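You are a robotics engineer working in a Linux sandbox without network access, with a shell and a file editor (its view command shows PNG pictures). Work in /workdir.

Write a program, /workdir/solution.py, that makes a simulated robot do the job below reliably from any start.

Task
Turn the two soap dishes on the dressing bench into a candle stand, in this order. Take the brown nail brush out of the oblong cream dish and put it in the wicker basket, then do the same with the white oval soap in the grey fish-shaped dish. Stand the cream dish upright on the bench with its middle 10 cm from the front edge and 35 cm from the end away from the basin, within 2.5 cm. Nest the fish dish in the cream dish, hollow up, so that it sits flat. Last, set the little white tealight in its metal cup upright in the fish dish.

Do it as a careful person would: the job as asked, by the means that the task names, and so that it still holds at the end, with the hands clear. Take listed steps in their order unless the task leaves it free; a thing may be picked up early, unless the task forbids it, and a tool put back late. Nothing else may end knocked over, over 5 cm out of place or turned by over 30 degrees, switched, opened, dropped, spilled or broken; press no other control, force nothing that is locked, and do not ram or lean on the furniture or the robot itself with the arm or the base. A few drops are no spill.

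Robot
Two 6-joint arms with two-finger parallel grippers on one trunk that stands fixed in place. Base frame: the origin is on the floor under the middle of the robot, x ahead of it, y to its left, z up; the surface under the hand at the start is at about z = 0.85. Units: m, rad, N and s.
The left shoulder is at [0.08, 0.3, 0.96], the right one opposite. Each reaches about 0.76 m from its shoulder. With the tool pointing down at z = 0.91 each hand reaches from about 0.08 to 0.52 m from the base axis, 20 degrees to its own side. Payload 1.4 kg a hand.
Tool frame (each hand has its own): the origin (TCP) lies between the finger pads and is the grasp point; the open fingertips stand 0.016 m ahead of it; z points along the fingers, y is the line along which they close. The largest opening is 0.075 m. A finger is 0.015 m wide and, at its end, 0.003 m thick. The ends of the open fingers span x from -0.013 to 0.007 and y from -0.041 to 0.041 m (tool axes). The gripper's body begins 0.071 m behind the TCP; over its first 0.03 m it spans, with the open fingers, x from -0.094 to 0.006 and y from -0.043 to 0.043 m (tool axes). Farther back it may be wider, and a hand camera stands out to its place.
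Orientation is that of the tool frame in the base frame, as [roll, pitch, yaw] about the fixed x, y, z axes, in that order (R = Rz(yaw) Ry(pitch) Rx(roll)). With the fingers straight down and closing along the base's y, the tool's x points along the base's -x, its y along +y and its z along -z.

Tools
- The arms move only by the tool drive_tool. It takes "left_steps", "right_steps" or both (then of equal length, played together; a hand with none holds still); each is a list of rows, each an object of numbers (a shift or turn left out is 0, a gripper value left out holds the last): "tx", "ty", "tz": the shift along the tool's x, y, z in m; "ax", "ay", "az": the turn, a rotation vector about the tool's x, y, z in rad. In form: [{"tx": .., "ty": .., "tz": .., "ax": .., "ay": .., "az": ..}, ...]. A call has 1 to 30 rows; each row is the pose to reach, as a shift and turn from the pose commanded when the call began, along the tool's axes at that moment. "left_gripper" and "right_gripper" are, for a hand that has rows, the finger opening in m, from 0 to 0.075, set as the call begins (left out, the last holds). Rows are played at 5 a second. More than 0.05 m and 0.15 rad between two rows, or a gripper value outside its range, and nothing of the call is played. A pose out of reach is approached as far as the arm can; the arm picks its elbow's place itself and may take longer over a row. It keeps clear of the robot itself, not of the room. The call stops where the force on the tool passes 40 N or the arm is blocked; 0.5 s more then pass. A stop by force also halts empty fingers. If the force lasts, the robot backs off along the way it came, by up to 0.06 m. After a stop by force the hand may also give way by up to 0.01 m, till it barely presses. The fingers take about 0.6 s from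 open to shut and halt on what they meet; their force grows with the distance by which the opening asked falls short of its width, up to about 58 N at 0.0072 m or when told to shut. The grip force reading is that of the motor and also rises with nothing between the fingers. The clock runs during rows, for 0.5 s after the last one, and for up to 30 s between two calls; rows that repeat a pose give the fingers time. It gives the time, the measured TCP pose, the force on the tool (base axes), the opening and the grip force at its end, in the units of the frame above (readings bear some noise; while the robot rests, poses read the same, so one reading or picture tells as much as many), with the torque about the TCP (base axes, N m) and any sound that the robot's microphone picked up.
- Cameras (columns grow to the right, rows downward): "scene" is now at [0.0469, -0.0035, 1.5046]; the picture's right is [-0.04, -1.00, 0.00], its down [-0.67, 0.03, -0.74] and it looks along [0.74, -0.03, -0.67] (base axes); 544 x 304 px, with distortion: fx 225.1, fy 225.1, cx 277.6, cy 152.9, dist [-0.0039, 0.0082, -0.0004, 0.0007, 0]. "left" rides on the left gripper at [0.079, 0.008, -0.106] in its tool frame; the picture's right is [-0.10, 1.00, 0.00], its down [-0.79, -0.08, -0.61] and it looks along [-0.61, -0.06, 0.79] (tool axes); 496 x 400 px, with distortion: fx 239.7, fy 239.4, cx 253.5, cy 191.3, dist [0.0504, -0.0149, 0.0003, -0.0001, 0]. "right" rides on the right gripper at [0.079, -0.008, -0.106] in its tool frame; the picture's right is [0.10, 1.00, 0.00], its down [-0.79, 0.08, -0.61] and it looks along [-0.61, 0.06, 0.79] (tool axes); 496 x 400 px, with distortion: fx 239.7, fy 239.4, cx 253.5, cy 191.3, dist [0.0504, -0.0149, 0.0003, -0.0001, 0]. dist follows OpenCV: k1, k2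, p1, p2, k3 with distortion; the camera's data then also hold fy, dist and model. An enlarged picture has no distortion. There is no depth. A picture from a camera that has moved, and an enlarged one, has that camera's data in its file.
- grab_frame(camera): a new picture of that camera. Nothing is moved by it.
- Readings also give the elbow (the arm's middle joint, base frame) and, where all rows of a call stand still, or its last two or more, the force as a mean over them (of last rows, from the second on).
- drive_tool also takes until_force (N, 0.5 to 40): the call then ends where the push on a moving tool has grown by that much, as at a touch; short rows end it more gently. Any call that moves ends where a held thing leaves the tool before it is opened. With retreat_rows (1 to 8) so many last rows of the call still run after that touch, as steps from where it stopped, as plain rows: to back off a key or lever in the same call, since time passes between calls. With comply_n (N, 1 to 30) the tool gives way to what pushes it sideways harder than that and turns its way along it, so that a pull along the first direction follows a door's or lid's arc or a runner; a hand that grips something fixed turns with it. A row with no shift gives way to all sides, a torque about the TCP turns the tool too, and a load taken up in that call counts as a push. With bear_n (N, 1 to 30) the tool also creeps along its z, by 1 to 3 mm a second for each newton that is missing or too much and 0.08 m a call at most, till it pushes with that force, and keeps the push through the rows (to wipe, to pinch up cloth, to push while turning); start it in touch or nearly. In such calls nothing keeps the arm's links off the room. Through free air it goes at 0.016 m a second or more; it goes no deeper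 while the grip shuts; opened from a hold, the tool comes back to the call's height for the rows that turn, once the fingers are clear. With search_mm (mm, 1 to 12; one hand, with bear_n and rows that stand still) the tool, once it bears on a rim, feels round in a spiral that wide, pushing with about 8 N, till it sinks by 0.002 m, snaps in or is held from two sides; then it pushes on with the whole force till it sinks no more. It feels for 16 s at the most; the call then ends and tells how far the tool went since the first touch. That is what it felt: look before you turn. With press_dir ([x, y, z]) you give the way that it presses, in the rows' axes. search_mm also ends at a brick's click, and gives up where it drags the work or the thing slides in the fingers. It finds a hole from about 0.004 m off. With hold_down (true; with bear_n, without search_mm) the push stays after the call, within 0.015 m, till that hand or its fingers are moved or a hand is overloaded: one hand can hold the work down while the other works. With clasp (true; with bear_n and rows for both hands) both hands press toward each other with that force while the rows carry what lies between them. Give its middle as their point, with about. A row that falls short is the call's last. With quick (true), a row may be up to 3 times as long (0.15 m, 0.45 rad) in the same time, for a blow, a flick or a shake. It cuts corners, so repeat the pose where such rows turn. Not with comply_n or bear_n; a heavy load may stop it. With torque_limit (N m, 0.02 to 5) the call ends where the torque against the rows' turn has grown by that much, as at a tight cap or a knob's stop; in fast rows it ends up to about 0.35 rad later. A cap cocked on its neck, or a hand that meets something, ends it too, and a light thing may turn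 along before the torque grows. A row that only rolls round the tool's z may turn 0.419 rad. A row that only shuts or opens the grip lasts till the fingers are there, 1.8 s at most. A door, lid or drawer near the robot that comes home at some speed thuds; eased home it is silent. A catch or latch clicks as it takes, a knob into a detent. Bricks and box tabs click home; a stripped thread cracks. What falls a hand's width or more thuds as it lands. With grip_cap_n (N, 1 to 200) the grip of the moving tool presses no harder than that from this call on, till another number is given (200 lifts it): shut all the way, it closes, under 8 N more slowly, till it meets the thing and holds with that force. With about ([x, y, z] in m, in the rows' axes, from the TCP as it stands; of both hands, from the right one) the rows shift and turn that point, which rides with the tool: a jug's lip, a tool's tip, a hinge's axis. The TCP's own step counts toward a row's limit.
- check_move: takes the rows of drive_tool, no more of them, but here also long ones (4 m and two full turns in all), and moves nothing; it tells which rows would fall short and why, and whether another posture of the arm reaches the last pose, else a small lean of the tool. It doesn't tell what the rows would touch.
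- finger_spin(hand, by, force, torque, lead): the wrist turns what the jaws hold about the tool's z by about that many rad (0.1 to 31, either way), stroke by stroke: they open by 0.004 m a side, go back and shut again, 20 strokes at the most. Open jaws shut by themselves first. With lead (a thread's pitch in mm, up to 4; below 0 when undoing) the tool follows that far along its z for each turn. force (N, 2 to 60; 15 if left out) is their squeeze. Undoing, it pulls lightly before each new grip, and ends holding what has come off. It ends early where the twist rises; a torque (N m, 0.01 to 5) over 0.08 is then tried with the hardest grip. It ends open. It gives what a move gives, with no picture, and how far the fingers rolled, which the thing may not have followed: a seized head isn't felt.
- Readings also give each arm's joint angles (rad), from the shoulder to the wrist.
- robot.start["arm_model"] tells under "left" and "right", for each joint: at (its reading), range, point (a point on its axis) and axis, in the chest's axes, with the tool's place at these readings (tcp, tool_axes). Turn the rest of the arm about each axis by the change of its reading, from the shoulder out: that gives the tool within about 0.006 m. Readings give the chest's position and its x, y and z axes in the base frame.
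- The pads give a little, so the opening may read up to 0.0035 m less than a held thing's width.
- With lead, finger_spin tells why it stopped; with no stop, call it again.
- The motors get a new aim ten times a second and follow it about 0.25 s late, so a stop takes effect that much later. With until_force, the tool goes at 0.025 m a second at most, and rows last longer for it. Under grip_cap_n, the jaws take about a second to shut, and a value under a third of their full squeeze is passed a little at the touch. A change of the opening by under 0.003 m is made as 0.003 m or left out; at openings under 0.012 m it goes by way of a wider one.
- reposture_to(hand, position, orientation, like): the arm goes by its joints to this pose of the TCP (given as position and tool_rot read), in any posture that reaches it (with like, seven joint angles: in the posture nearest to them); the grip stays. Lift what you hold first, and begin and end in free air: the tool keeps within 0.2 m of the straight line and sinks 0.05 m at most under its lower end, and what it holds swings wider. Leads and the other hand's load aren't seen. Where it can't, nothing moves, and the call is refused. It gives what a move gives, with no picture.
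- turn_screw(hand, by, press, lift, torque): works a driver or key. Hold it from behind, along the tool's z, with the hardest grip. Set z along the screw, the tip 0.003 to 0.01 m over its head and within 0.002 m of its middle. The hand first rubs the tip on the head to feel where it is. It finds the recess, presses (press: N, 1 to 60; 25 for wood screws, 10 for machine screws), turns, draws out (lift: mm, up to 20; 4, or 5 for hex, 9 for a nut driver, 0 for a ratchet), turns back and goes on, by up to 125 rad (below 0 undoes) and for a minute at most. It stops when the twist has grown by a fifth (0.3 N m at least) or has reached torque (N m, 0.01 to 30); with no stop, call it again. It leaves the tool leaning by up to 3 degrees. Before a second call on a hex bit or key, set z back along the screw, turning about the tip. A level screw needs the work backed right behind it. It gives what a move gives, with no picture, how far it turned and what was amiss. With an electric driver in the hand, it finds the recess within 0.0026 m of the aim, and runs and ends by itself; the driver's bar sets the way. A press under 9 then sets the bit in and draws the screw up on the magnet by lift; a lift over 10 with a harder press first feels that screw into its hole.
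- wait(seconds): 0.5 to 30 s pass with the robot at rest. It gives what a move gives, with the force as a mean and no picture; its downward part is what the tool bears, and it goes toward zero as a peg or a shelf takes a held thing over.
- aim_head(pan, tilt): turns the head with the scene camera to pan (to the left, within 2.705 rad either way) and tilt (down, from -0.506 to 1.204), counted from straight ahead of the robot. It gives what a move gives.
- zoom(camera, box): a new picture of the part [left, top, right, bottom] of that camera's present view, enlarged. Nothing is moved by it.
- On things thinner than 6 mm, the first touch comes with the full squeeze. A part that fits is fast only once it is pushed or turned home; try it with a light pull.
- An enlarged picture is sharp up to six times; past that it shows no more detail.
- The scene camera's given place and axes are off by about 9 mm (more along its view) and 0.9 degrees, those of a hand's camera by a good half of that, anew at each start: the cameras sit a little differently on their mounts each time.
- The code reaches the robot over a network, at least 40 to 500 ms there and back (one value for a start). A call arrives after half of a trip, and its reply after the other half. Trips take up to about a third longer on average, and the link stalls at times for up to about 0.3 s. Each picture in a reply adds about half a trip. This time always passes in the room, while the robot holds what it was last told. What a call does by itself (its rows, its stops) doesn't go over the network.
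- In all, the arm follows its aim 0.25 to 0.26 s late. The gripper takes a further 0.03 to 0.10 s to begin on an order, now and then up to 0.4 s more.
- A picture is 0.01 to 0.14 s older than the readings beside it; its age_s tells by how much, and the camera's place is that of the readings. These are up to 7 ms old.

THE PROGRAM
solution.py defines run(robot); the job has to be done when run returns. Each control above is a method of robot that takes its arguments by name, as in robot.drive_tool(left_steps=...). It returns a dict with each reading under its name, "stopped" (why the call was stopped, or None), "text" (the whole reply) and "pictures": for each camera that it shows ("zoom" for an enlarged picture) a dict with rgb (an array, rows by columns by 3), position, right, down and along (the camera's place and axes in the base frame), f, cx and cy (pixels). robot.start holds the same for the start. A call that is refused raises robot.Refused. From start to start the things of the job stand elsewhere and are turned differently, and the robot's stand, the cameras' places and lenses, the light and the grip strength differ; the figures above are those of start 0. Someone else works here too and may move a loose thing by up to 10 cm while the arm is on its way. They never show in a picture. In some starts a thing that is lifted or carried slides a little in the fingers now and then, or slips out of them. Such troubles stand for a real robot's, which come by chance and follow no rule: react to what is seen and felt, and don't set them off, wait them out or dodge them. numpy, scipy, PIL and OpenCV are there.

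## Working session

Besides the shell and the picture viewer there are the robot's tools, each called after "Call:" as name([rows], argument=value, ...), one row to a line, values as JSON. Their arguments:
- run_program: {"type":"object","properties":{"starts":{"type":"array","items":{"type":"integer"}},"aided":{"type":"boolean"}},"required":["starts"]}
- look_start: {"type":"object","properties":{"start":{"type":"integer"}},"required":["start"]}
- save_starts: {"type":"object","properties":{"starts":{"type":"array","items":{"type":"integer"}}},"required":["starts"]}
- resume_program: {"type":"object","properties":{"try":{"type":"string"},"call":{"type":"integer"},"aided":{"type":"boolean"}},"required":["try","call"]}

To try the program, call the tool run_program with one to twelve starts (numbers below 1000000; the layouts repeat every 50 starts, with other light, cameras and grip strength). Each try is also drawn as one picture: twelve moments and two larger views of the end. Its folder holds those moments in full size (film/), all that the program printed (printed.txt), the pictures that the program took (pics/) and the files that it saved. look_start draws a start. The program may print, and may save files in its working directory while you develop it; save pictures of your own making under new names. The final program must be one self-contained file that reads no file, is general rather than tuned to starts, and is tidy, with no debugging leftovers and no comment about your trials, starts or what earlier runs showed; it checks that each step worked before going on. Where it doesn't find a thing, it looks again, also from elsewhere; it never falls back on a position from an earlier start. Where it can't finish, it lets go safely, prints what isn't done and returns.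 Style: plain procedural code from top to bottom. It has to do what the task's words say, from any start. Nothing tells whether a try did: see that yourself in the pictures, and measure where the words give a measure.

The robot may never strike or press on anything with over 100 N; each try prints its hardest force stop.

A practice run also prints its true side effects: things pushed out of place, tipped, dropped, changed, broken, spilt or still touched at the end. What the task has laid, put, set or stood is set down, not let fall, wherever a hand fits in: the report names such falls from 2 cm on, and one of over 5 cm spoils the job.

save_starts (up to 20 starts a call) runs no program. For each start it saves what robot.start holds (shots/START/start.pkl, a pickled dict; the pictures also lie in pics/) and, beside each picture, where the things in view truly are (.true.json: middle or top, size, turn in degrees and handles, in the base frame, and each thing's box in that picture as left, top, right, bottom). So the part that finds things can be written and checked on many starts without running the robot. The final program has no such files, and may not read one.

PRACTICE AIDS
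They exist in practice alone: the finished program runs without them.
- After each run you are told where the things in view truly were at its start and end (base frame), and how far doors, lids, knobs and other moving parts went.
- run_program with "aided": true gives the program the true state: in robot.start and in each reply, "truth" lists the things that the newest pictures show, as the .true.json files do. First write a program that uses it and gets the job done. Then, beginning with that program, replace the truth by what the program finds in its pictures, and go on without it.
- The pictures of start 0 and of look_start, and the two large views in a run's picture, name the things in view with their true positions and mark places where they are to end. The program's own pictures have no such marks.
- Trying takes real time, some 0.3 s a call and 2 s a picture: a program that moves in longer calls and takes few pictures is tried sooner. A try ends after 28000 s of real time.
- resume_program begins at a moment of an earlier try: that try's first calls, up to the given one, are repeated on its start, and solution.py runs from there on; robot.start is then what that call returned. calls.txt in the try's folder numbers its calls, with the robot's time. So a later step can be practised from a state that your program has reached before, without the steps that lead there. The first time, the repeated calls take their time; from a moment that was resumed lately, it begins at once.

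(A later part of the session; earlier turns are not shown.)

```bash
cd /workdir; cat p2.py p3.py
```

```text
# ---------------------------------------------------------------- the arms

SHOULDER = np.array([0.06, 0.3, 0.96])
UPPER_ARM, FOREARM, ELBOW_BEND = 0.264, np.hypot(0.06, 0.245), np.arctan2(0.06, 0.245)
JOINT_POINTS = np.array([[0, 0, 0], [0.02, 0, 0], [0.02, 0, 0.264], [-0.04, 0, 0.509], [-0.04, 0, 0.5829], [-0.04, 0, 0.5829]])
JOINT_LOW = np.array([-2.5, -1.5, 0.5, -1.52, 0.08, -2.03])
JOINT_HIGH = np.array([2.5, 2.0, 3.0, 1.52, 3.06, 2.03])
HEAD = np.array([0.04, 0.0, 1.49])
FULL_OPENING = 0.075
MOST_LAG = 0.045
FIRST_DOUBT = np.diag(np.repeat([0.03, 0.03, 0.012, 0.016, 0.005], 3) ** 2)


def tool_pose(position, heading, tilt, roll=0.0):
    """A tool that points down, leaned by tilt toward heading, and rolled about its fingers. Takes arrays too."""
    angles = np.stack(np.broadcast_arrays(heading, np.pi - tilt, roll), -1)
    pose = np.tile(np.eye(4), angles.shape[:-1] + (1, 1))
    pose[..., :3, :3] = Rotation.from_euler('ZYZ', angles).as_matrix()
    pose[..., :3, 3] = position
    return pose


def forward(side, joints):
    axes = np.array([[0, 0, -side], [0, 1, 0], [0, 1, 0], [0, 1, 0], [-side, 0, 0], [0, 0, -side]])
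    pose = frame(SHOULDER * [1, side, 1])
    for point, rotation in zip(JOINT_POINTS, turn(axes * (joints - [0, 0, 0, 0, np.pi / 2, 0])[:, None])):
        pose = pose @ frame(point - rotation @ point, rotation)
    return pose @ frame((0.004, 0, 0.7493))


def backward(side, pose):
    """Joint angles for one pose or a stack of them, and by how much each lies within the arm's stretch."""
    axes = pose[..., :3, :3]
    wrist = pose[..., :3, 3] - 0.044 * axes[..., 0] - 0.1664 * axes[..., 2] - SHOULDER * [1, side, 1]
    heading = np.arctan2(wrist[..., 1], wrist[..., 0])
    cos, sin = np.cos(heading)[..., None], np.sin(heading)[..., None]
    ahead, aside = cos * axes[..., 0, :] + sin * axes[..., 1, :], cos * axes[..., 1, :] - sin * axes[..., 0, :]
    pitch = np.arctan2(ahead[..., 2], axes[..., 2, 2]) % (2 * np.pi)
    out = np.hypot(wrist[..., 0], wrist[..., 1]) - 0.02 - 0.0739 * np.sin(pitch)
    up = wrist[..., 2] - 0.0739 * np.cos(pitch)
    span = np.hypot(out, up)
    bend = np.arccos(np.clip((span ** 2 - UPPER_ARM ** 2 - FOREARM ** 2) / (2 * UPPER_ARM * FOREARM), -1, 1))
    shoulder = np.arctan2(out, up) - np.arctan2(FOREARM * np.sin(bend), UPPER_ARM + FOREARM * np.cos(bend))
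    joints = np.stack([-side * heading, shoulder, bend + ELBOW_BEND, pitch - shoulder - bend - ELBOW_BEND,
                       np.pi / 2 + side * np.arcsin(np.clip(aside[..., 2], -1, 1)),
                       -side * np.arctan2(aside[..., 0], aside[..., 1])], -1)
    return joints, UPPER_ARM + FOREARM - span


def new_arm(name, reading):
    """An arm's state. Its error holds what the hand camera has shown to be wrong with the readings: six joint
    offsets, a shift and turn of the arm against the head camera's picture of the room, and a shift of the tool."""
    arm = dict(name=name, side=1 if name == 'left' else -1, error=np.zeros(15), spread=FIRST_DOUBT, held=None)
    take_reading(arm, reading)
    arm['aim'] = joints_now(arm)
    arm['mount'] = arm['given mount'] = inv(arm['read']) @ make_view(reading['pictures'][name])['pose']
    return arm


def take_reading(arm, reading):
    name = arm['name']
    arm['read'] = frame(reading[name + '_position'], Rotation.from_euler('xyz', reading[name + '_tool_rot']).as_matrix())
    arm['opening'] = reading[name + '_grip_width']


def room_shift(error):
    return nudge(frame(HEAD), error[6:12]) @ frame(-HEAD)


def true_pose(arm, joints, error=None):
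    error = arm['error'] if error is None else error
    return room_shift(error) @ forward(arm['side'], joints + error[:6]) @ frame(error[12:])


def joints_now(arm):
    return backward(arm['side'], arm['read'])[0]


def where(arm):
    return true_pose(arm, joints_now(arm))


def joints_for(arm, pose):
    """The joint readings that put the tool truly at these poses, and the reach to spare (below 0: out of reach)."""
    joints, spare = backward(arm['side'], inv(room_shift(arm['error'])) @ pose @ frame(-arm['error'][12:]))
    joints = joints - arm['error'][:6]
    room = np.minimum(joints - JOINT_LOW, JOINT_HIGH - joints)
    room[..., 2] = np.where(spare > 0.001, room[..., 2] * 0.7, spare * 10 - 0.1)
    return joints, room.min(-1) * 0.1


def raised(arm, pose, rise):
    """Joint readings for a pose lifted by rise, and leaned outward no more than the arm's reach needs."""
    outward = unit(pose[:2, 3] - SHOULDER[:2] * [1, arm['side']])
    poses = np.tile(nudge(pose, [0, 0, rise, 0, 0, 0]), (70, 1, 1))
    poses[:, :3, :3] = turn(np.arange(70)[:, None] * 0.01 * [outward[1], -outward[0], 0]) @ pose[:3, :3]
    joints, spare = joints_for(arm, poses)
    return np.clip(joints[np.minimum(spare, 0.001).argmax()], JOINT_LOW, JOINT_HIGH)


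def drive(robot, arm, aims, **options):
    """Play aims for the joints, one a row. Gives False where the robot stopped short."""
    aims = np.clip(aims, JOINT_LOW - 0.035, JOINT_HIGH + 0.035)
    for part in np.split(aims, range(30, len(aims), 30)):
        rows = []
        for aim in part:
            relative = inv(forward(arm['side'], arm['aim'])) @ forward(arm['side'], aim)
            rows.append(dict(zip(('tx', 'ty', 'tz', 'ax', 'ay', 'az'), map(float, step_between(np.eye(4), relative)))))
        try:
            reply = robot.drive_tool(**{arm['name'] + '_steps': rows}, **options)
        except robot.Refused:
            return False
        take_reading(arm, reply)
        if reply['stopped'] or 'out of reach' in reply['text']:
            arm['aim'] = joints_now(arm)
            return False
        arm['aim'] = part[-1]
    return True


def follow(robot, arm, path, speed=0.15, keep_lag=False, **options):
    """Move smoothly through closely spaced joint readings, easing in and out.
    With keep_lag the aim stays as far ahead of the joints as friction and load have it now."""
    path = np.array([joints_now(arm)] + list(path))
    poses = [forward(arm['side'], joints) for joints in path]
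    steps = np.array([step_between(a, b) for a, b in zip(poses, poses[1:])])
    rows = np.maximum(np.linalg.norm(steps[:, :3], axis=1) / (0.2 * speed), np.linalg.norm(steps[:, 3:], axis=1) / 0.11)
    rows = np.r_[0, np.cumsum(rows + 1e-6)]
    shares = np.linspace(0, 1, int(1.2 * rows[-1]) + 3)[1:]
    shares = np.r_[shares - 0.2 * np.sin(2 * np.pi * shares) / (2 * np.pi), 1, 1]
    lag = np.clip(arm['aim'] - path[0], -MOST_LAG, MOST_LAG)
    aims = np.stack([np.interp(shares * rows[-1], rows, joint) for joint in path.T], 1)
    return drive(robot, arm, aims + np.outer(1 - shares * (not keep_lag), lag), **options)


def glide(robot, arm, pose, speed=0.04, **options):
    """A short, straight move to a true pose."""
    start = where(arm)
    step = step_between(start, pose)
    shares = np.linspace(0, 1, 3 + int(np.abs(step / np.repeat([0.015, 0.1], 3)).max()))[1:]
    return follow(robot, arm, [raised(arm, nudge(start, share * step), 0) for share in shares], speed, True, **options)


def corrected_aim(arm, pose):
    """The joints' aim with most of what the tool misses a pose by added. Turns that would nearly cancel out
    are left out, since one sticking joint would throw the tool far off."""
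    joints, scale = joints_now(arm), np.repeat([0.001, 0.015], 3)
    slopes = slopes_of(lambda angles: true_pose(arm, angles), joints) / scale[:, None]
    step = np.linalg.solve(slopes.T @ slopes + np.eye(6) / 0.012 ** 2, slopes.T @ (step_between(where(arm), pose) / scale))
    return joints + np.clip(arm['aim'] - joints + step, -MOST_LAG, MOST_LAG)


def settle(robot, arm, pose):
    """Make up for the joints' friction till the tool is at a pose."""
    for _ in range(4):
        if np.linalg.norm(step_between(where(arm), pose)[:3] * [1, 1, 0.7]) < 0.0018:
            break
        if not drive(robot, arm, [corrected_aim(arm, pose)] * 3):
            return False
    return True


def dab(robot, arm, pose):
    """Go up a little and come down again, aiming at a pose. The same way down leaves the same lag in the joints."""
    up = raised(arm, where(arm), 0.014) - joints_now(arm)
    aims = corrected_aim(arm, pose) + np.outer([0.7, 1, 1, 0.8, 0.57, 0.36, 0.14, 0, 0, 0], up)
    return drive(robot, arm, np.r_[[arm['aim'] + 0.35 * up], aims])


def sidle(robot, arm, point, direction, distance):
    """Move a point that rides with the tool by a distance along a direction. Only the arm's upright joint turns:
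    it has the least friction, and leaves the height alone."""
    start, point = point @ direction, apply(inv(where(arm)), [point])
    slope = (apply(true_pose(arm, joints_now(arm) + [1e-4, 0, 0, 0, 0, 0]), point)[0] @ direction - start) / 1e-4
    aim = arm['aim'].copy()
    for _ in range(6):
        miss = start + distance - apply(where(arm), point)[0] @ direction
        if abs(miss) < 0.00015:
            break
        aim[0] += np.clip(miss / slope, -0.005, 0.005)
        if not drive(robot, arm, [aim] * 2):
            return False
    return True


def set_fingers(robot, arm, opening, squeeze=200):
    return drive(robot, arm, [arm['aim']] * 3, grip_cap_n=squeeze, **{arm['name'] + '_gripper': float(opening)})

# ---------------------------------------------------------------- keeping clear

# Things as obstacles: offset along x, half length, half width and corner radius of the top, its height,
# half the wall's thickness, and the slope of the wall's inner side (None for a solid thing).
SOLIDS = dict(basket=[(0, 0.143, 0.100, 0.028, 0.096, 0.005, 0.17)],
              cream=[(0, 0.061, 0.0435, 0.024, 0.0225, 0.0015, 0.4)],
              fish=[(0, 0.064, 0.043, 0.043, 0.0275, 0.0015, 0.45), (-0.077, 0.013, 0.024, 0.005, 0.026, 0, None)],
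              brush=[(0, 0.048, 0.021, 0.004, 0.027, 0, None)],
              soap=[(0, 0.032, 0.023, 0.023, 0.033, 0, None)],
              tealight=[(0, 0.019, 0.019, 0.019, 0.017, 0, None)],
              warmer=[(0, 0.3, 0.3, 0.01, 0.4, 0, None)])
MIDDLE_HEIGHT = dict(brush=0.0135, soap=0.0165, cream=0.012, fish=0.015, tealight=0.008)


def dotted(paths, spacing=0.012):
    dots = []
    for path in map(np.array, paths):
        for a, b in zip(path, path[1:]):
            dots += list(np.linspace(a, b, 2 + int(np.linalg.norm(b - a) / spacing)))
    return np.unique(np.round(dots, 4), axis=0)


def hand_points(opening):
    """Points along the edges of the fingers, the gripper's body, its camera and the wrist, in the tool frame."""
    depth, thickness = (0.016, 0, -0.026, -0.05, -0.066), np.array([0.003, 0.007, 0.017, 0.027, 0.027])
    paths = [np.c_[edge, side * (opening / 2 + thickness), depth] for side in (-1, 1)
             for edge in ((0.005, 0.006, 0.007, 0.007, 0.007), (-0.006, -0.02, -0.036, -0.088, -0.094))]
    paths += [[(0.007, -0.045, z), (0.007, 0.045, z), (-0.094, 0.045, z), (-0.094, -0.045, z), (0.007, -0.045, z)]
              for z in (-0.072,)]
    paths += [[(0.03 * np.cos(a) - 0.044, 0.03 * np.sin(a), z) for z in (-0.1, -0.17)] for a in (-1, 0, 1, np.pi)]
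    paths += [[(-0.01, 0, -0.106), (0.07, 0, -0.104)]]
    paths += [[(x, -0.018, z), (x, 0.018, z)] for x, z in ((0.07, -0.106), (0.09, -0.099), (0.1, -0.122))]
    return dotted(paths)


def moving_points(arm):
    points = hand_points(arm['opening'])
    return np.r_[points, apply(arm['held'][1], body_points(arm['held'][0]))] if arm['held'] else points


def gaps(world, points, without=()):
    """For each obstacle, how near it the nearest point of each cloud comes (below 0: inside). Floors don't count."""
    places = dict(world, warmer=world['bench'] @ frame((0.29, 0.37, 0)))
    found = []
    for kind in SOLIDS:
        if kind not in places or kind in without:
            continue
        x, y, z = np.moveaxis(apply(inv(places[kind]).astype(np.float32), np.float32(points)), -1, 0)
        for offset, length, width, radius, height, wall, slope in SOLIDS[kind]:
            u, v, up = np.abs(x - offset) - length + radius, np.abs(y) - width + radius, z - height
            out = np.sqrt(np.maximum(u, 0) ** 2 + np.maximum(v, 0) ** 2) + np.minimum(np.maximum(u, v), 0) - radius
            if slope is None:
                inside = np.maximum(up, out)
            else:
                inside = np.where(out * np.sin(slope) + up * np.cos(slope) < 0,
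                                  up * np.sin(slope) - out * np.cos(slope), np.sqrt(out ** 2 + up ** 2))
            found.append(np.where(out < 0, inside, np.sqrt(out ** 2 + np.maximum(up, 0) ** 2)).min(-1) - wall)
    return np.array(found)


def dread(gap, scale):
    """A cost that is 1 at a gap of zero, fades as the gap grows and climbs steeply below zero."""
    return np.exp(-np.maximum(gap, 0) / scale) + 3 * np.maximum(-gap, 0) / scale


def pose_cost(arm, world, poses, points, without=(), scale=0.007):
    """How unwelcome tool poses are: near the arm's limits or its full stretch, or with the given points near an obstacle."""
    joints, spare = joints_for(arm, poses)
    cost = 0.6 * dread(spare, 0.005) + 0.4 * np.exp(-np.maximum(joints[:, 2] - JOINT_LOW[2], 0) / 0.25)
    cost += 0.5 * np.exp(-np.maximum(joints_for(arm, frame((0, 0, 0.02)) @ poses)[1], 0) / 0.008)
    near = cost < 2.9
    clouds = apply(poses[near], points)
    cost[near] += dread(gaps(world, clouds, without), scale).sum(0) + dread(clouds[..., 2].min(-1) - BENCH_Z, scale / 3)
    return np.where(near, cost, cost + 50)

# ---------------------------------------------------------------- ways through the air

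def room_along(arm, world, path, points):
    clouds = apply(np.array([true_pose(arm, joints) for joints in path]), points)
    return min(gaps(world, clouds).min(), clouds[..., 2].min() - BENCH_Z)


def route(arm, world, start, end):
    """Joint readings for the lowest way that goes straight up, across with room to spare, and straight down."""
    points, ways = moving_points(arm), []
    for level in min(start[2, 3], end[2, 3]) + np.arange(0, 0.2, 0.012):
        rises = [max(level - pose[2, 3], 0) for pose in (start, end)]
        across = np.linspace(raised(arm, start, rises[0]), raised(arm, end, rises[1]), 24)
        ways.append((room_along(arm, world, across, points), rises, across))
        if ways[-1][0] > 0.028:
            break
    _, rises, across = max(ways, key=lambda way: way[0] - 0.03 * max(way[1]))
    up, down = ([raised(arm, pose, height) for height in np.arange(0, rise, 0.012)] for pose, rise in zip((start, end), rises))
    return up[1:] + list(across), down[::-1]


def travel(robot, arm, world, pose):
    across, down = route(arm, world, where(arm), pose)
    return follow(robot, arm, across) and (not down or follow(robot, arm, down, 0.1))

# ---------------------------------------------------------------- choosing grasps and places

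# For each thing: the fingers' opening on the way in, its width between them, and how hard to squeeze it.
GRIPS = dict(brush=(0.062, 0.0356, 30), soap=(0.058, 0.045, 40), cream=(0.026, 0.003, 40), fish=(0.026, 0.003, 40),
             tealight=(0.066, 0.038, 10))
# Where a dish's long side is pinched: the middle of its rim (y, z), and the slope of its wall.
RIMS = dict(cream=(0.0434, 0.024, 0.31), fish=(0.043, 0.029, 0.35))


def grasps_of(kind, choices):
    """Tool poses in the thing's frame. A choice holds the heading, the tilt and a shift along the thing
    (for a dish, its sign tells which side is pinched)."""
    heading, tilt, shift = choices[:, :3].T
    if SYMMETRY[kind]:
        heading = np.where(np.cos(heading) > 0, 0, np.pi)
    if kind in RIMS:
        y, z, slope = RIMS[kind]
        side = np.sign(shift)[:, None]
        poses = tool_pose(side * [0, y, 0] + [0, 0, z], heading, tilt)
        poses[:, :3, :3] = turn(side * [-slope, 0, 0]) @ poses[:, :3, :3]
        return poses @ frame((0.002, 0, -0.0065))
    height, reach, back = dict(brush=(0.02, 0.012, 0.002), soap=(0.0155, 0, 0.0055), tealight=(0.013, 0, 0.002))[kind]
    return tool_pose(np.outer(shift, [reach, 0, 0]) + [0, 0, height], heading, tilt) @ frame((back, 0, -0.008))


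def place_ranges(goal):
    if goal[0] == 'basket':
        return [(-0.12, 0.12), (-0.08, 0.08), (0.002, 0.03), (-1.3, 1.3), (0, 1.25), (-2.0, 2.0)]
    return [(-np.pi, np.pi)]


def places_of(arm, world, kind, goal, in_hand, choices):
    """Tool poses that put a held thing at its goal, and what each costs. In the basket a choice holds the spot,
    the gap under the thing and the tool's angles; elsewhere the thing's turn about the vertical."""
    hand, support, seat = hand_points(GRIPS[kind][1] + 0.014), goal[0], world[goal[0]] @ goal[1]
    if support == 'basket':
        poses = tool_pose(np.zeros(3), *choices[:, 3:].T)
        things = poses @ in_hand
        middles = apply(things, [[0, 0, MIDDLE_HEIGHT[kind]]])[:, 0]
        lowest = np.minimum(apply(things, body_points(kind))[..., 2].min(1), apply(poses, hand)[..., 2].min(1) - 0.003)
        poses[:, :3, 3] = apply(seat, choices[:, :3]) - np.c_[middles[:, :2], lowest]
        fall = choices[:, 2] + middles[:, 2] - lowest - MIDDLE_HEIGHT[kind]
        cost = 0.35 * (fall / 0.015) ** 2 + 10 * np.maximum(np.abs(choices[:, :2]) - [0.1, 0.06], 0).sum(1)
    else:
        angle, cost = choices[:, 0], np.zeros(len(choices))
        if kind in RIMS:
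            angle = np.round(angle / np.pi) * np.pi + 0.25 * np.sin(2 * angle) * (support == 'bench')
            cost = 3 * np.sin(angle) ** 2
        things = np.tile(seat, (len(choices), 1, 1))
        things[:, :3, :3] = things[:, :3, :3] @ turn(np.outer(angle, [0, 0, 1]))
        poses = things @ inv(in_hand)
    passed = (kind,) if support in ('basket', 'bench') else (kind, 'cream', 'fish')
    cost += dread(gaps(world, apply(poses @ in_hand, body_points(kind)), passed), 0.007).sum(0)
    return poses, cost + pose_cost(arm, world, poses, hand, [kind]) + 0.2 * (1 + poses[:, 2, 2])


def choose_grasp(arm, world, kind, goal):
    """The grasp, in the thing's frame, that suits both picking it up and putting it at its goal; and its cost."""
    hand = hand_points(GRIPS[kind][0])

    def cost(choices):
        grasps = grasps_of(kind, choices)
        total = pose_cost(arm, world, world[kind] @ grasps, hand, [kind]) + 0.3 * choices[:, 1] ** 2
        total += 0.05 * choices[:, 2] ** 2 * (kind == 'brush')
        fair = total < 20
        total[fair] += places_of(arm, world, kind, goal, inv(grasps[fair]), choices[fair, 3:])[1]
        return np.where(fair, total, total + 200)
    choice, least = cheapest(cost, scatter([(-np.pi, np.pi), (-0.5, 1.1), (-1, 1)] + place_ranges(goal), 12000), 60)
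    return grasps_of(kind, choice[None])[0], least


def choose_place(arm, world, goal):
    """Where the held thing is to lie, in the frame of its support; and the cost."""
    kind, in_hand = arm['held']
    choice, least = cheapest(lambda choices: places_of(arm, world, kind, goal, in_hand, choices)[1],
                             scatter(place_ranges(goal), 8000 if goal[0] == 'basket' else 400), 50)
    return inv(world[goal[0]]) @ places_of(arm, world, kind, goal, in_hand, choice[None])[0][0] @ in_hand, least


def viewpoint(arm, world, targets, near):
    """A tool pose close to another, from which the hand's camera has a good look at some points."""
    near_joints = joints_for(arm, near)[0]
    points, view = moving_points(arm), arm['view']
    free = cv2.blur(np.pad(view['free'][12:-12, 12:-12], 12), (15, 15))

    def cost(choices):
        poses = np.tile(near, (len(choices), 1, 1))
        poses[:, :3, 3] += choices[:, :3]
        poses[:, :3, :3] = turn(choices[:, 3:]) @ near[:3, :3]
        cameras = poses @ arm['mount']
        sight = cameras[:, :3, 3] - targets.mean(0)
        total = 3 * (1 - sample(free, project(view, targets, cameras)).mean(1)) + 2 * (1 - unit(sight)[:, 2])
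        total += 0.5 * np.sum((joints_for(arm, poses)[0] - near_joints) ** 2, 1) + 5 * np.linalg.norm(choices[:, :3], axis=1)
        return total + 2 * pose_cost(arm, world, poses, np.r_[points, points[points[:, 2] > -0.01] + [0, 0, 0.015]], (), 0.012)
    choice, _ = cheapest(cost, scatter([(-0.1, 0.1), (-0.1, 0.1), (0.035, 0.12), (-0.6, 0.6), (-0.6, 0.6), (-0.5, 0.5)], 2000), 20)
    return nudge(near, choice)
```

```bash
cd /workdir; sed -n 1,290p p4.py
```

```text
# ---------------------------------------------------------------- finding the things

FOUND = dict(basket=0.45, cream=0.58, fish=0.55, brush=0.6, soap=0.62, tealight=0.7)
ASKEW = np.radians(10)
WHOLE_BENCH = (0.3, -0.48), (0.85, 0.48)


def apart(a, b):
    return np.linalg.norm(a[:2, 3] - b[:2, 3])


def lies_in(world, kind, holder):
    return kind in world and holder in world and holder in FLOORS and LAYERS.index(kind) > LAYERS.index(holder) and \
        (np.abs(apply(inv(world[holder]), [world[kind][:3, 3]])[0, :2]) < FLOORS[holder][1:]).all()


def in_sight(world):
    """The known things but for those in the basket, whose walls hide them."""
    return [kind for kind in world if kind == 'bench' or not lies_in(world, kind, 'basket')]


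def stand_on_support(eye, world, kind):
    """Slide a thing along the line of sight till it stands on the bench or on the floor of what holds it."""
    pose, foot = world[kind], BENCH_Z
    for holder in FLOORS:
        if lies_in(world, kind, holder):
            foot = world[holder][2, 3] + (NESTED_HEIGHT if kind == 'fish' else FLOORS[holder][0])
    foot += 0.0015 * (kind == 'brush')
    sight = pose[:3, 3] + [0, 0, EDGE_HEIGHT[kind]] - eye
    x, y, _ = eye + sight * (foot + EDGE_HEIGHT[kind] - eye[2]) / sight[2]
    world[kind] = standing(x, y, foot, yaw_of(pose))


def fit_world(view, world, loose, spread, camera):
    """Fit the things in sight, and the camera, to a picture. The loose ones may be a centimetre off;
    of one that lies askew, the height and the lean are in doubt too."""
    kinds = in_sight(world)
    things = [(kind, world[kind], np.diag([0.003, 0, 0, 0, 0, 0.01]) if kind == 'bench'
               else sliding(kind, 0.01 if kind in loose else 0.002)
               + np.diag([0, 0, 0.002, 0.05, 0.05, 0]) * (lean_of(world[kind]) > ASKEW)) for kind in kinds]
    poses, matches, remaining = fit(view, things, spread, [camera] + [world[kind] for kind in kinds], (4,) + FINE)
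    return poses[0], remaining, dict(zip(kinds, poses[1:])), dict(zip(kinds, matches))


def find_askew(view, world, kind, near):
    """Try whether a dish that matches poorly lies propped on something, and if so enter it in the world."""
    pose = standing(*near[:2, 3], BENCH_Z + NESTED_HEIGHT, yaw_of(near))
    for _ in range(3):
        pose, match = locate(view, kind, pose, [0.01, 0.01, 0.001, 0.2, 0.2, 0.15], pose[:3, 3] + [0, 0, EDGE_HEIGHT[kind]])
    if match > FOUND[kind] + 0.05 and lean_of(pose) > ASKEW:
        world[kind] = pose
    return world.get(kind) is pose


def find_again(view, world, kind, region):
    """Search a picture for a thing and enter it in the world. What lay in the basket has moved with it."""
    match, pose = search(view, kind, BENCH_Z + 0.005 * (kind != 'basket'), *region)
    if kind in RIMS and 0.2 < match < FOUND[kind] + 0.05 and find_askew(view, world, kind, pose):
        return True
    if match < FOUND[kind]:
        return False
    contents = {other: inv(world[kind]) @ world[other] for other in LAYERS if kind == 'basket' and lies_in(world, other, kind)}
    world[kind] = pose
    stand_on_support(view['pose'][:3, 3], world, kind)
    world.update({other: world[kind] @ inside for other, inside in contents.items()})
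    return True


def find_in_basket(view, world, kind):
    """Against the wicker the brush shows as a patch of half its warmth and the soap as one without any."""
    if GOALS[kind][0] != 'basket':
        return False
    grid = np.dstack(np.meshgrid(np.arange(-0.12, 0.12, 0.002), np.arange(-0.08, 0.08, 0.002), [0.03], indexing='ij'))
    grid = apply(world['basket'], grid)
    pixels = project(view, grid)
    free = cv2.erode(np.uint8(sample(view['free'], pixels) > 0.99), np.ones((9, 9), np.uint8)) > 0
    warmth = cv2.blur(sample(view['maps'], pixels)[..., 1], (9, 9))
    patch = free & (warmth < dict(brush=0.58, soap=0.2)[kind] * np.median(warmth[free])) if free.any() else free
    if patch.sum() < 15:
        return False
    if not lies_in(world, kind, 'basket'):
        world[kind] = standing(*grid[patch].mean(0)[:2], BENCH_Z + FLOORS['basket'][0], 0)
    return True

# ---------------------------------------------------------------- the hand cameras

def hand_view(robot, arm):
    """A picture of the hand's camera, placed where the camera is believed to be. Nothing above the fingertips
    is the hand, however dark. What the hand holds is measured, unless it is the featureless soap, and blanked out."""
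    view = make_view(robot.grab_frame(camera=arm['name'])['pictures'][arm['name']])
    arm['read'] = view['pose'] @ inv(arm['given mount'])
    view['pose'] = arm['mount']
    view['free'][14:int(project(view, [[0, 0, 0.016]])[0, 1]) - 10, 16:-16] = 1
    kind, in_hand = arm['held'] or (None, None)
    if kind == 'tealight':
        arm['held'] = kind, locate_by_wick(view, in_hand, unit(-where(arm)[2, :3] * [1, 0, 1]))
    elif kind in ('brush', 'cream', 'fish'):
        pose, match = locate(view, kind, in_hand, [0.004, 0.0015, 0.004, 0.1 if kind in RIMS else 0.03, 0.1, 0.05], np.zeros(3))
        if match > 0.5:
            arm['held'] = kind, pose
    arm['view'] = dict(blanked(view, [arm['held']] if arm['held'] else []), pose=where(arm) @ arm['mount'])
    return arm['view']


def calibrate_mount(robot, arm):
    """Find where the camera sits on the hand from the outline of the open fingers."""
    view = hand_view(robot, arm)
    view = dict(view, pose=arm['mount'], free=np.ones_like(view['free']))
    poses, [(match, _)], _ = fit(view, [('fingers', np.eye(4), np.zeros((6, 6)))], np.diag(np.repeat([0.005, 0.007], 3) ** 2),
                                 widths=(10, 6, 3, 1.5, 1))
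    if match > 0.6:
        arm['mount'] = poses[0]
    return match > 0.6


def camera_doubt(arm):
    """How the camera's pose follows the arm's error, and that error's covariance after one more move."""
    slopes = slopes_of(lambda error: true_pose(arm, joints_now(arm), error) @ arm['mount'], arm['error'])
    return slopes, arm['spread'] + np.diag(np.repeat([0.002, 0.006, 0.002, 0.0, 0.0005], 3) ** 2)


def learn_from(arm, camera, remaining):
    """Correct the arm's error so that its camera is where a picture shows it to be."""
    slopes, spread = camera_doubt(arm)
    gain = spread @ slopes.T @ inv(slopes @ spread @ slopes.T)
    for _ in range(2):
        arm['error'] = arm['error'] + gain @ step_between(where(arm) @ arm['mount'], camera)
    arm['spread'] = spread - gain @ slopes @ spread + gain @ remaining @ gain.T
    arm['view']['pose'] = camera


def look(robot, arm, world):
    """Take a picture with the hand's camera, and correct from it both the arm and the places of the things.
    A thing that is not where it was is sought around there. Gives how well each thing matches."""
    view = hand_view(robot, arm)
    slopes, spread = camera_doubt(arm)
    spread = slopes @ spread @ slopes.T
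    camera = likeliest_camera(view, [(kind, world[kind]) for kind in in_sight(world)], 2 * spread)
    camera, remaining, poses, matches = fit_world(view, world, [], spread, camera)
    moved = [kind for kind in LAYERS if kind in matches and matches[kind][1] > 0.6 and matches[kind][0] < FOUND[kind] - 0.15
             and find_again(dict(view, pose=camera), world, kind, world[kind][:2, 3] + [[-0.12], [0.12]])]
    if moved:
        camera, remaining, poses, matches = fit_world(view, world, moved, spread, camera)
    clear = {kind: poses[kind] for kind, (match, _) in matches.items() if kind != 'bench' and match > max(FOUND[kind] - 0.15, 0.4)}
    if clear:
        learn_from(arm, camera, remaining)
        world.update(clear)
    return collections.defaultdict(float, {kind: match for kind, (match, _) in matches.items()})

# ---------------------------------------------------------------- the head camera

def enlarged(robot, camera, x, y, width):
    """An enlarged picture of a camera; its middle and its width are tangents of the angle of view."""
    lens = robot.start['pictures'][camera]
    size = lens['rgb'].shape[1::-1]
    half = 0.5 * width * np.array(size) / size[0]
    box = np.array([lens['cx'], lens['cy']] * 2) + lens['f'] * np.r_[[x, y] - half, [x, y] + half]
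    return robot.zoom(camera=camera, box=[int(side) for side in np.clip(box, 0, size * 2)])['pictures']['zoom']


def head_view(robot, head):
    """The bench as the head's camera sees it, pieced together from enlarged pictures."""
    zoomed, centre = 610.0, np.array([530.0, 300.0])
    canvas = np.zeros((560, 1060, 3), np.uint8)
    for x, y in ((-0.435, -0.25), (0.435, -0.25), (-0.435, 0.22), (0.435, 0.22)):
        part = enlarged(robot, 'scene', x, y, 0.89)
        scale = zoomed / part['f']
        mapping = np.c_[scale * np.eye(2), centre - scale * np.array([part['cx'], part['cy']])]
        cv2.warpAffine(part['rgb'], mapping, canvas.shape[1::-1], canvas, cv2.INTER_CUBIC, cv2.BORDER_TRANSPARENT)
    view = make_view(dict(part, rgb=canvas, f=zoomed, cx=centre[0], cy=centre[1]))
    return dict(view, pose=head.setdefault('pose', view['pose']))


def watch_nest(robot, camera, camera_pose, world, fish, slack):
    """Measure the fish dish against the cream dish under it, in one sharp picture.
    Gives its pose, and whether both dishes showed."""
    x, y, depth = apply(inv(camera_pose) @ fish, [[-0.01, 0, 0.02]])[0]
    view = dict(make_view(enlarged(robot, camera, x / depth, y / depth, max(0.5, 0.24 / depth))), pose=camera_pose)
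    if camera != 'scene':
        view['free'][:len(view['free']) // 2] = 1
    (_, cream), [(cream_match, _)], _ = fit(blanked(view, [('fish', fish)]), [('cream', world['cream'], sliding('cream', 0.003))])
    view['pose'] = world['cream'] @ inv(cream) @ view['pose']
    fish, match = locate(view, 'fish', fish, slack, apply(fish, [[0, 0, 0.029]])[0])
    return fish, min(match, cream_match) > 0.45


def measure_nest(robot, head, world):
    """Find out how the fish dish leans where it lies in the cream dish."""
    level = standing(*world['fish'][:2, 3], BENCH_Z + NESTED_HEIGHT - 0.001, yaw_of(world['fish']))
    world['fish'] = watch_nest(robot, 'scene', head['pose'], world, level, [0.006, 0.008, 0.001, 0.2, 0.15, 0.1])[0]


def shows_to_head(robot, head, world, kind):
    """Whether the head's camera shows a thing, where it was or elsewhere."""
    view = head_view(robot, head)
    return fit_world(view, world, [], None, view['pose'])[3][kind][0] > FOUND[kind] - 0.1 or find_again(view, world, kind, WHOLE_BENCH)


def level_head(view, head, world):
    """Correct the head camera's height and lean from the sizes and shapes of the things on the bench."""
    kinds = [kind for kind in LAYERS if kind in world]
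    poses, _, _ = fit(view, [(kind, world[kind], sliding(kind, 0.02)) for kind in kinds],
                      np.diag([1e-4, 1e-4, 0.008, 0.01, 0.01, 1e-4]) ** 2, widths=(3, 2, 1.5, 0.9, 0.9))
    head['pose'] = poses[0]
    world.update(zip(kinds, poses[1:]))


def survey(robot, head, world):
    """Bring the world up to date with the head's camera. A thing that doesn't show is struck out."""
    view = head_view(robot, head)
    matches = fit_world(view, world, LAYERS, None, view['pose'])[3] if world else {}
    lost = [kind for kind in LAYERS if kind not in world or kind in matches and matches[kind][0] < FOUND[kind] - 0.1]
    for kind in lost:
        if not find_again(view, world, kind, WHOLE_BENCH) and kind != 'basket':
            world.pop(kind, None)
    if 'cream' not in world and 'fish' in world:
        trial = dict(world, cream=standing(*world['fish'][:2, 3], BENCH_Z, yaw_of(world['fish'])))
        stand_on_support(view['pose'][:3, 3], trial, 'fish')
        if fit_world(view, trial, LAYERS, None, view['pose'])[3]['cream'][0] > 0.5:
            world.update(trial)
    if world:
        poses = fit_world(view, world, LAYERS, None, view['pose'])[2]
        world.update({kind: poses[kind] for kind in LAYERS if kind in poses})
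    if lies_in(world, 'fish', 'cream'):
        measure_nest(robot, head, world)
    return view


def first_survey(robot):
    """Find the things and the bench's corner, with the head turned another way for as long as one is missing."""
    results = []
    for pan, tilt in ((0.0, 0.95), (0.12, 0.88), (-0.15, 1.0), (0.0, 0.85)):
        robot.aim_head(pan=pan, tilt=tilt)
        head, world = {}, {}
        for _ in range(2):
            view = survey(robot, head, world)
            if len(world) >= 3:
                level_head(view, head, world)
            if len(world) == len(LAYERS):
                break
        if world:
            corner = find_bench_corner(dict(view, pose=head['pose']), max(pose[1, 3] for pose in world.values()) + 0.04)
            world.update({} if corner is None else dict(bench=corner))
        if len(world) > len(LAYERS):
            return head, world
        results.append((len(world) + 9 * ('bench' in world and 'basket' in world), pan, tilt, head, world))
    _, pan, tilt, head, world = max(results, key=lambda result: result[0])
    robot.aim_head(pan=pan, tilt=tilt)
    return head, world

# ---------------------------------------------------------------- handling

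PARKED = np.array([-0.9, -0.115, 1.84, 1.419, np.pi / 2, 0])
TOO_COSTLY = 15
FLAT = np.radians(2.4)


def lifted(pose, rise):
    return nudge(pose, [0, 0, rise, 0, 0, 0])


def drawn_out(pose, distance):
    """A tool pose moved upward along the plane of the finger pads."""
    closing = pose[:3, 1]
    return nudge(pose, np.r_[distance * unit([0, 0, 1] - closing[2] * closing), 0, 0, 0])


def rise(robot, arm, height):
    start = where(arm)
    return follow(robot, arm, [raised(arm, start, part) for part in np.linspace(0, height, 2 + int(height / 0.012))[1:]], 0.07, True)


def come_down(robot, arm, pose):
    """Descend in two stages: the first takes up the joints' slack, so that the second ends where it should."""
    return glide(robot, arm, drawn_out(pose, 0.01)) and glide(robot, arm, pose) and settle(robot, arm, pose)


def park(robot, arm, world):
    travel(robot, arm, world, true_pose(arm, PARKED))
    set_fingers(robot, arm, FULL_OPENING)
    arm['spread'] = arm['spread'] + 0.05 * FIRST_DOUBT


def is_holding(arm):
    if not arm['held']:
        return False
    width = GRIPS[arm['held'][0]][1]
    return abs(arm['opening'] - width) < (0.0026 if arm['held'][0] in RIMS else 0.008)
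```

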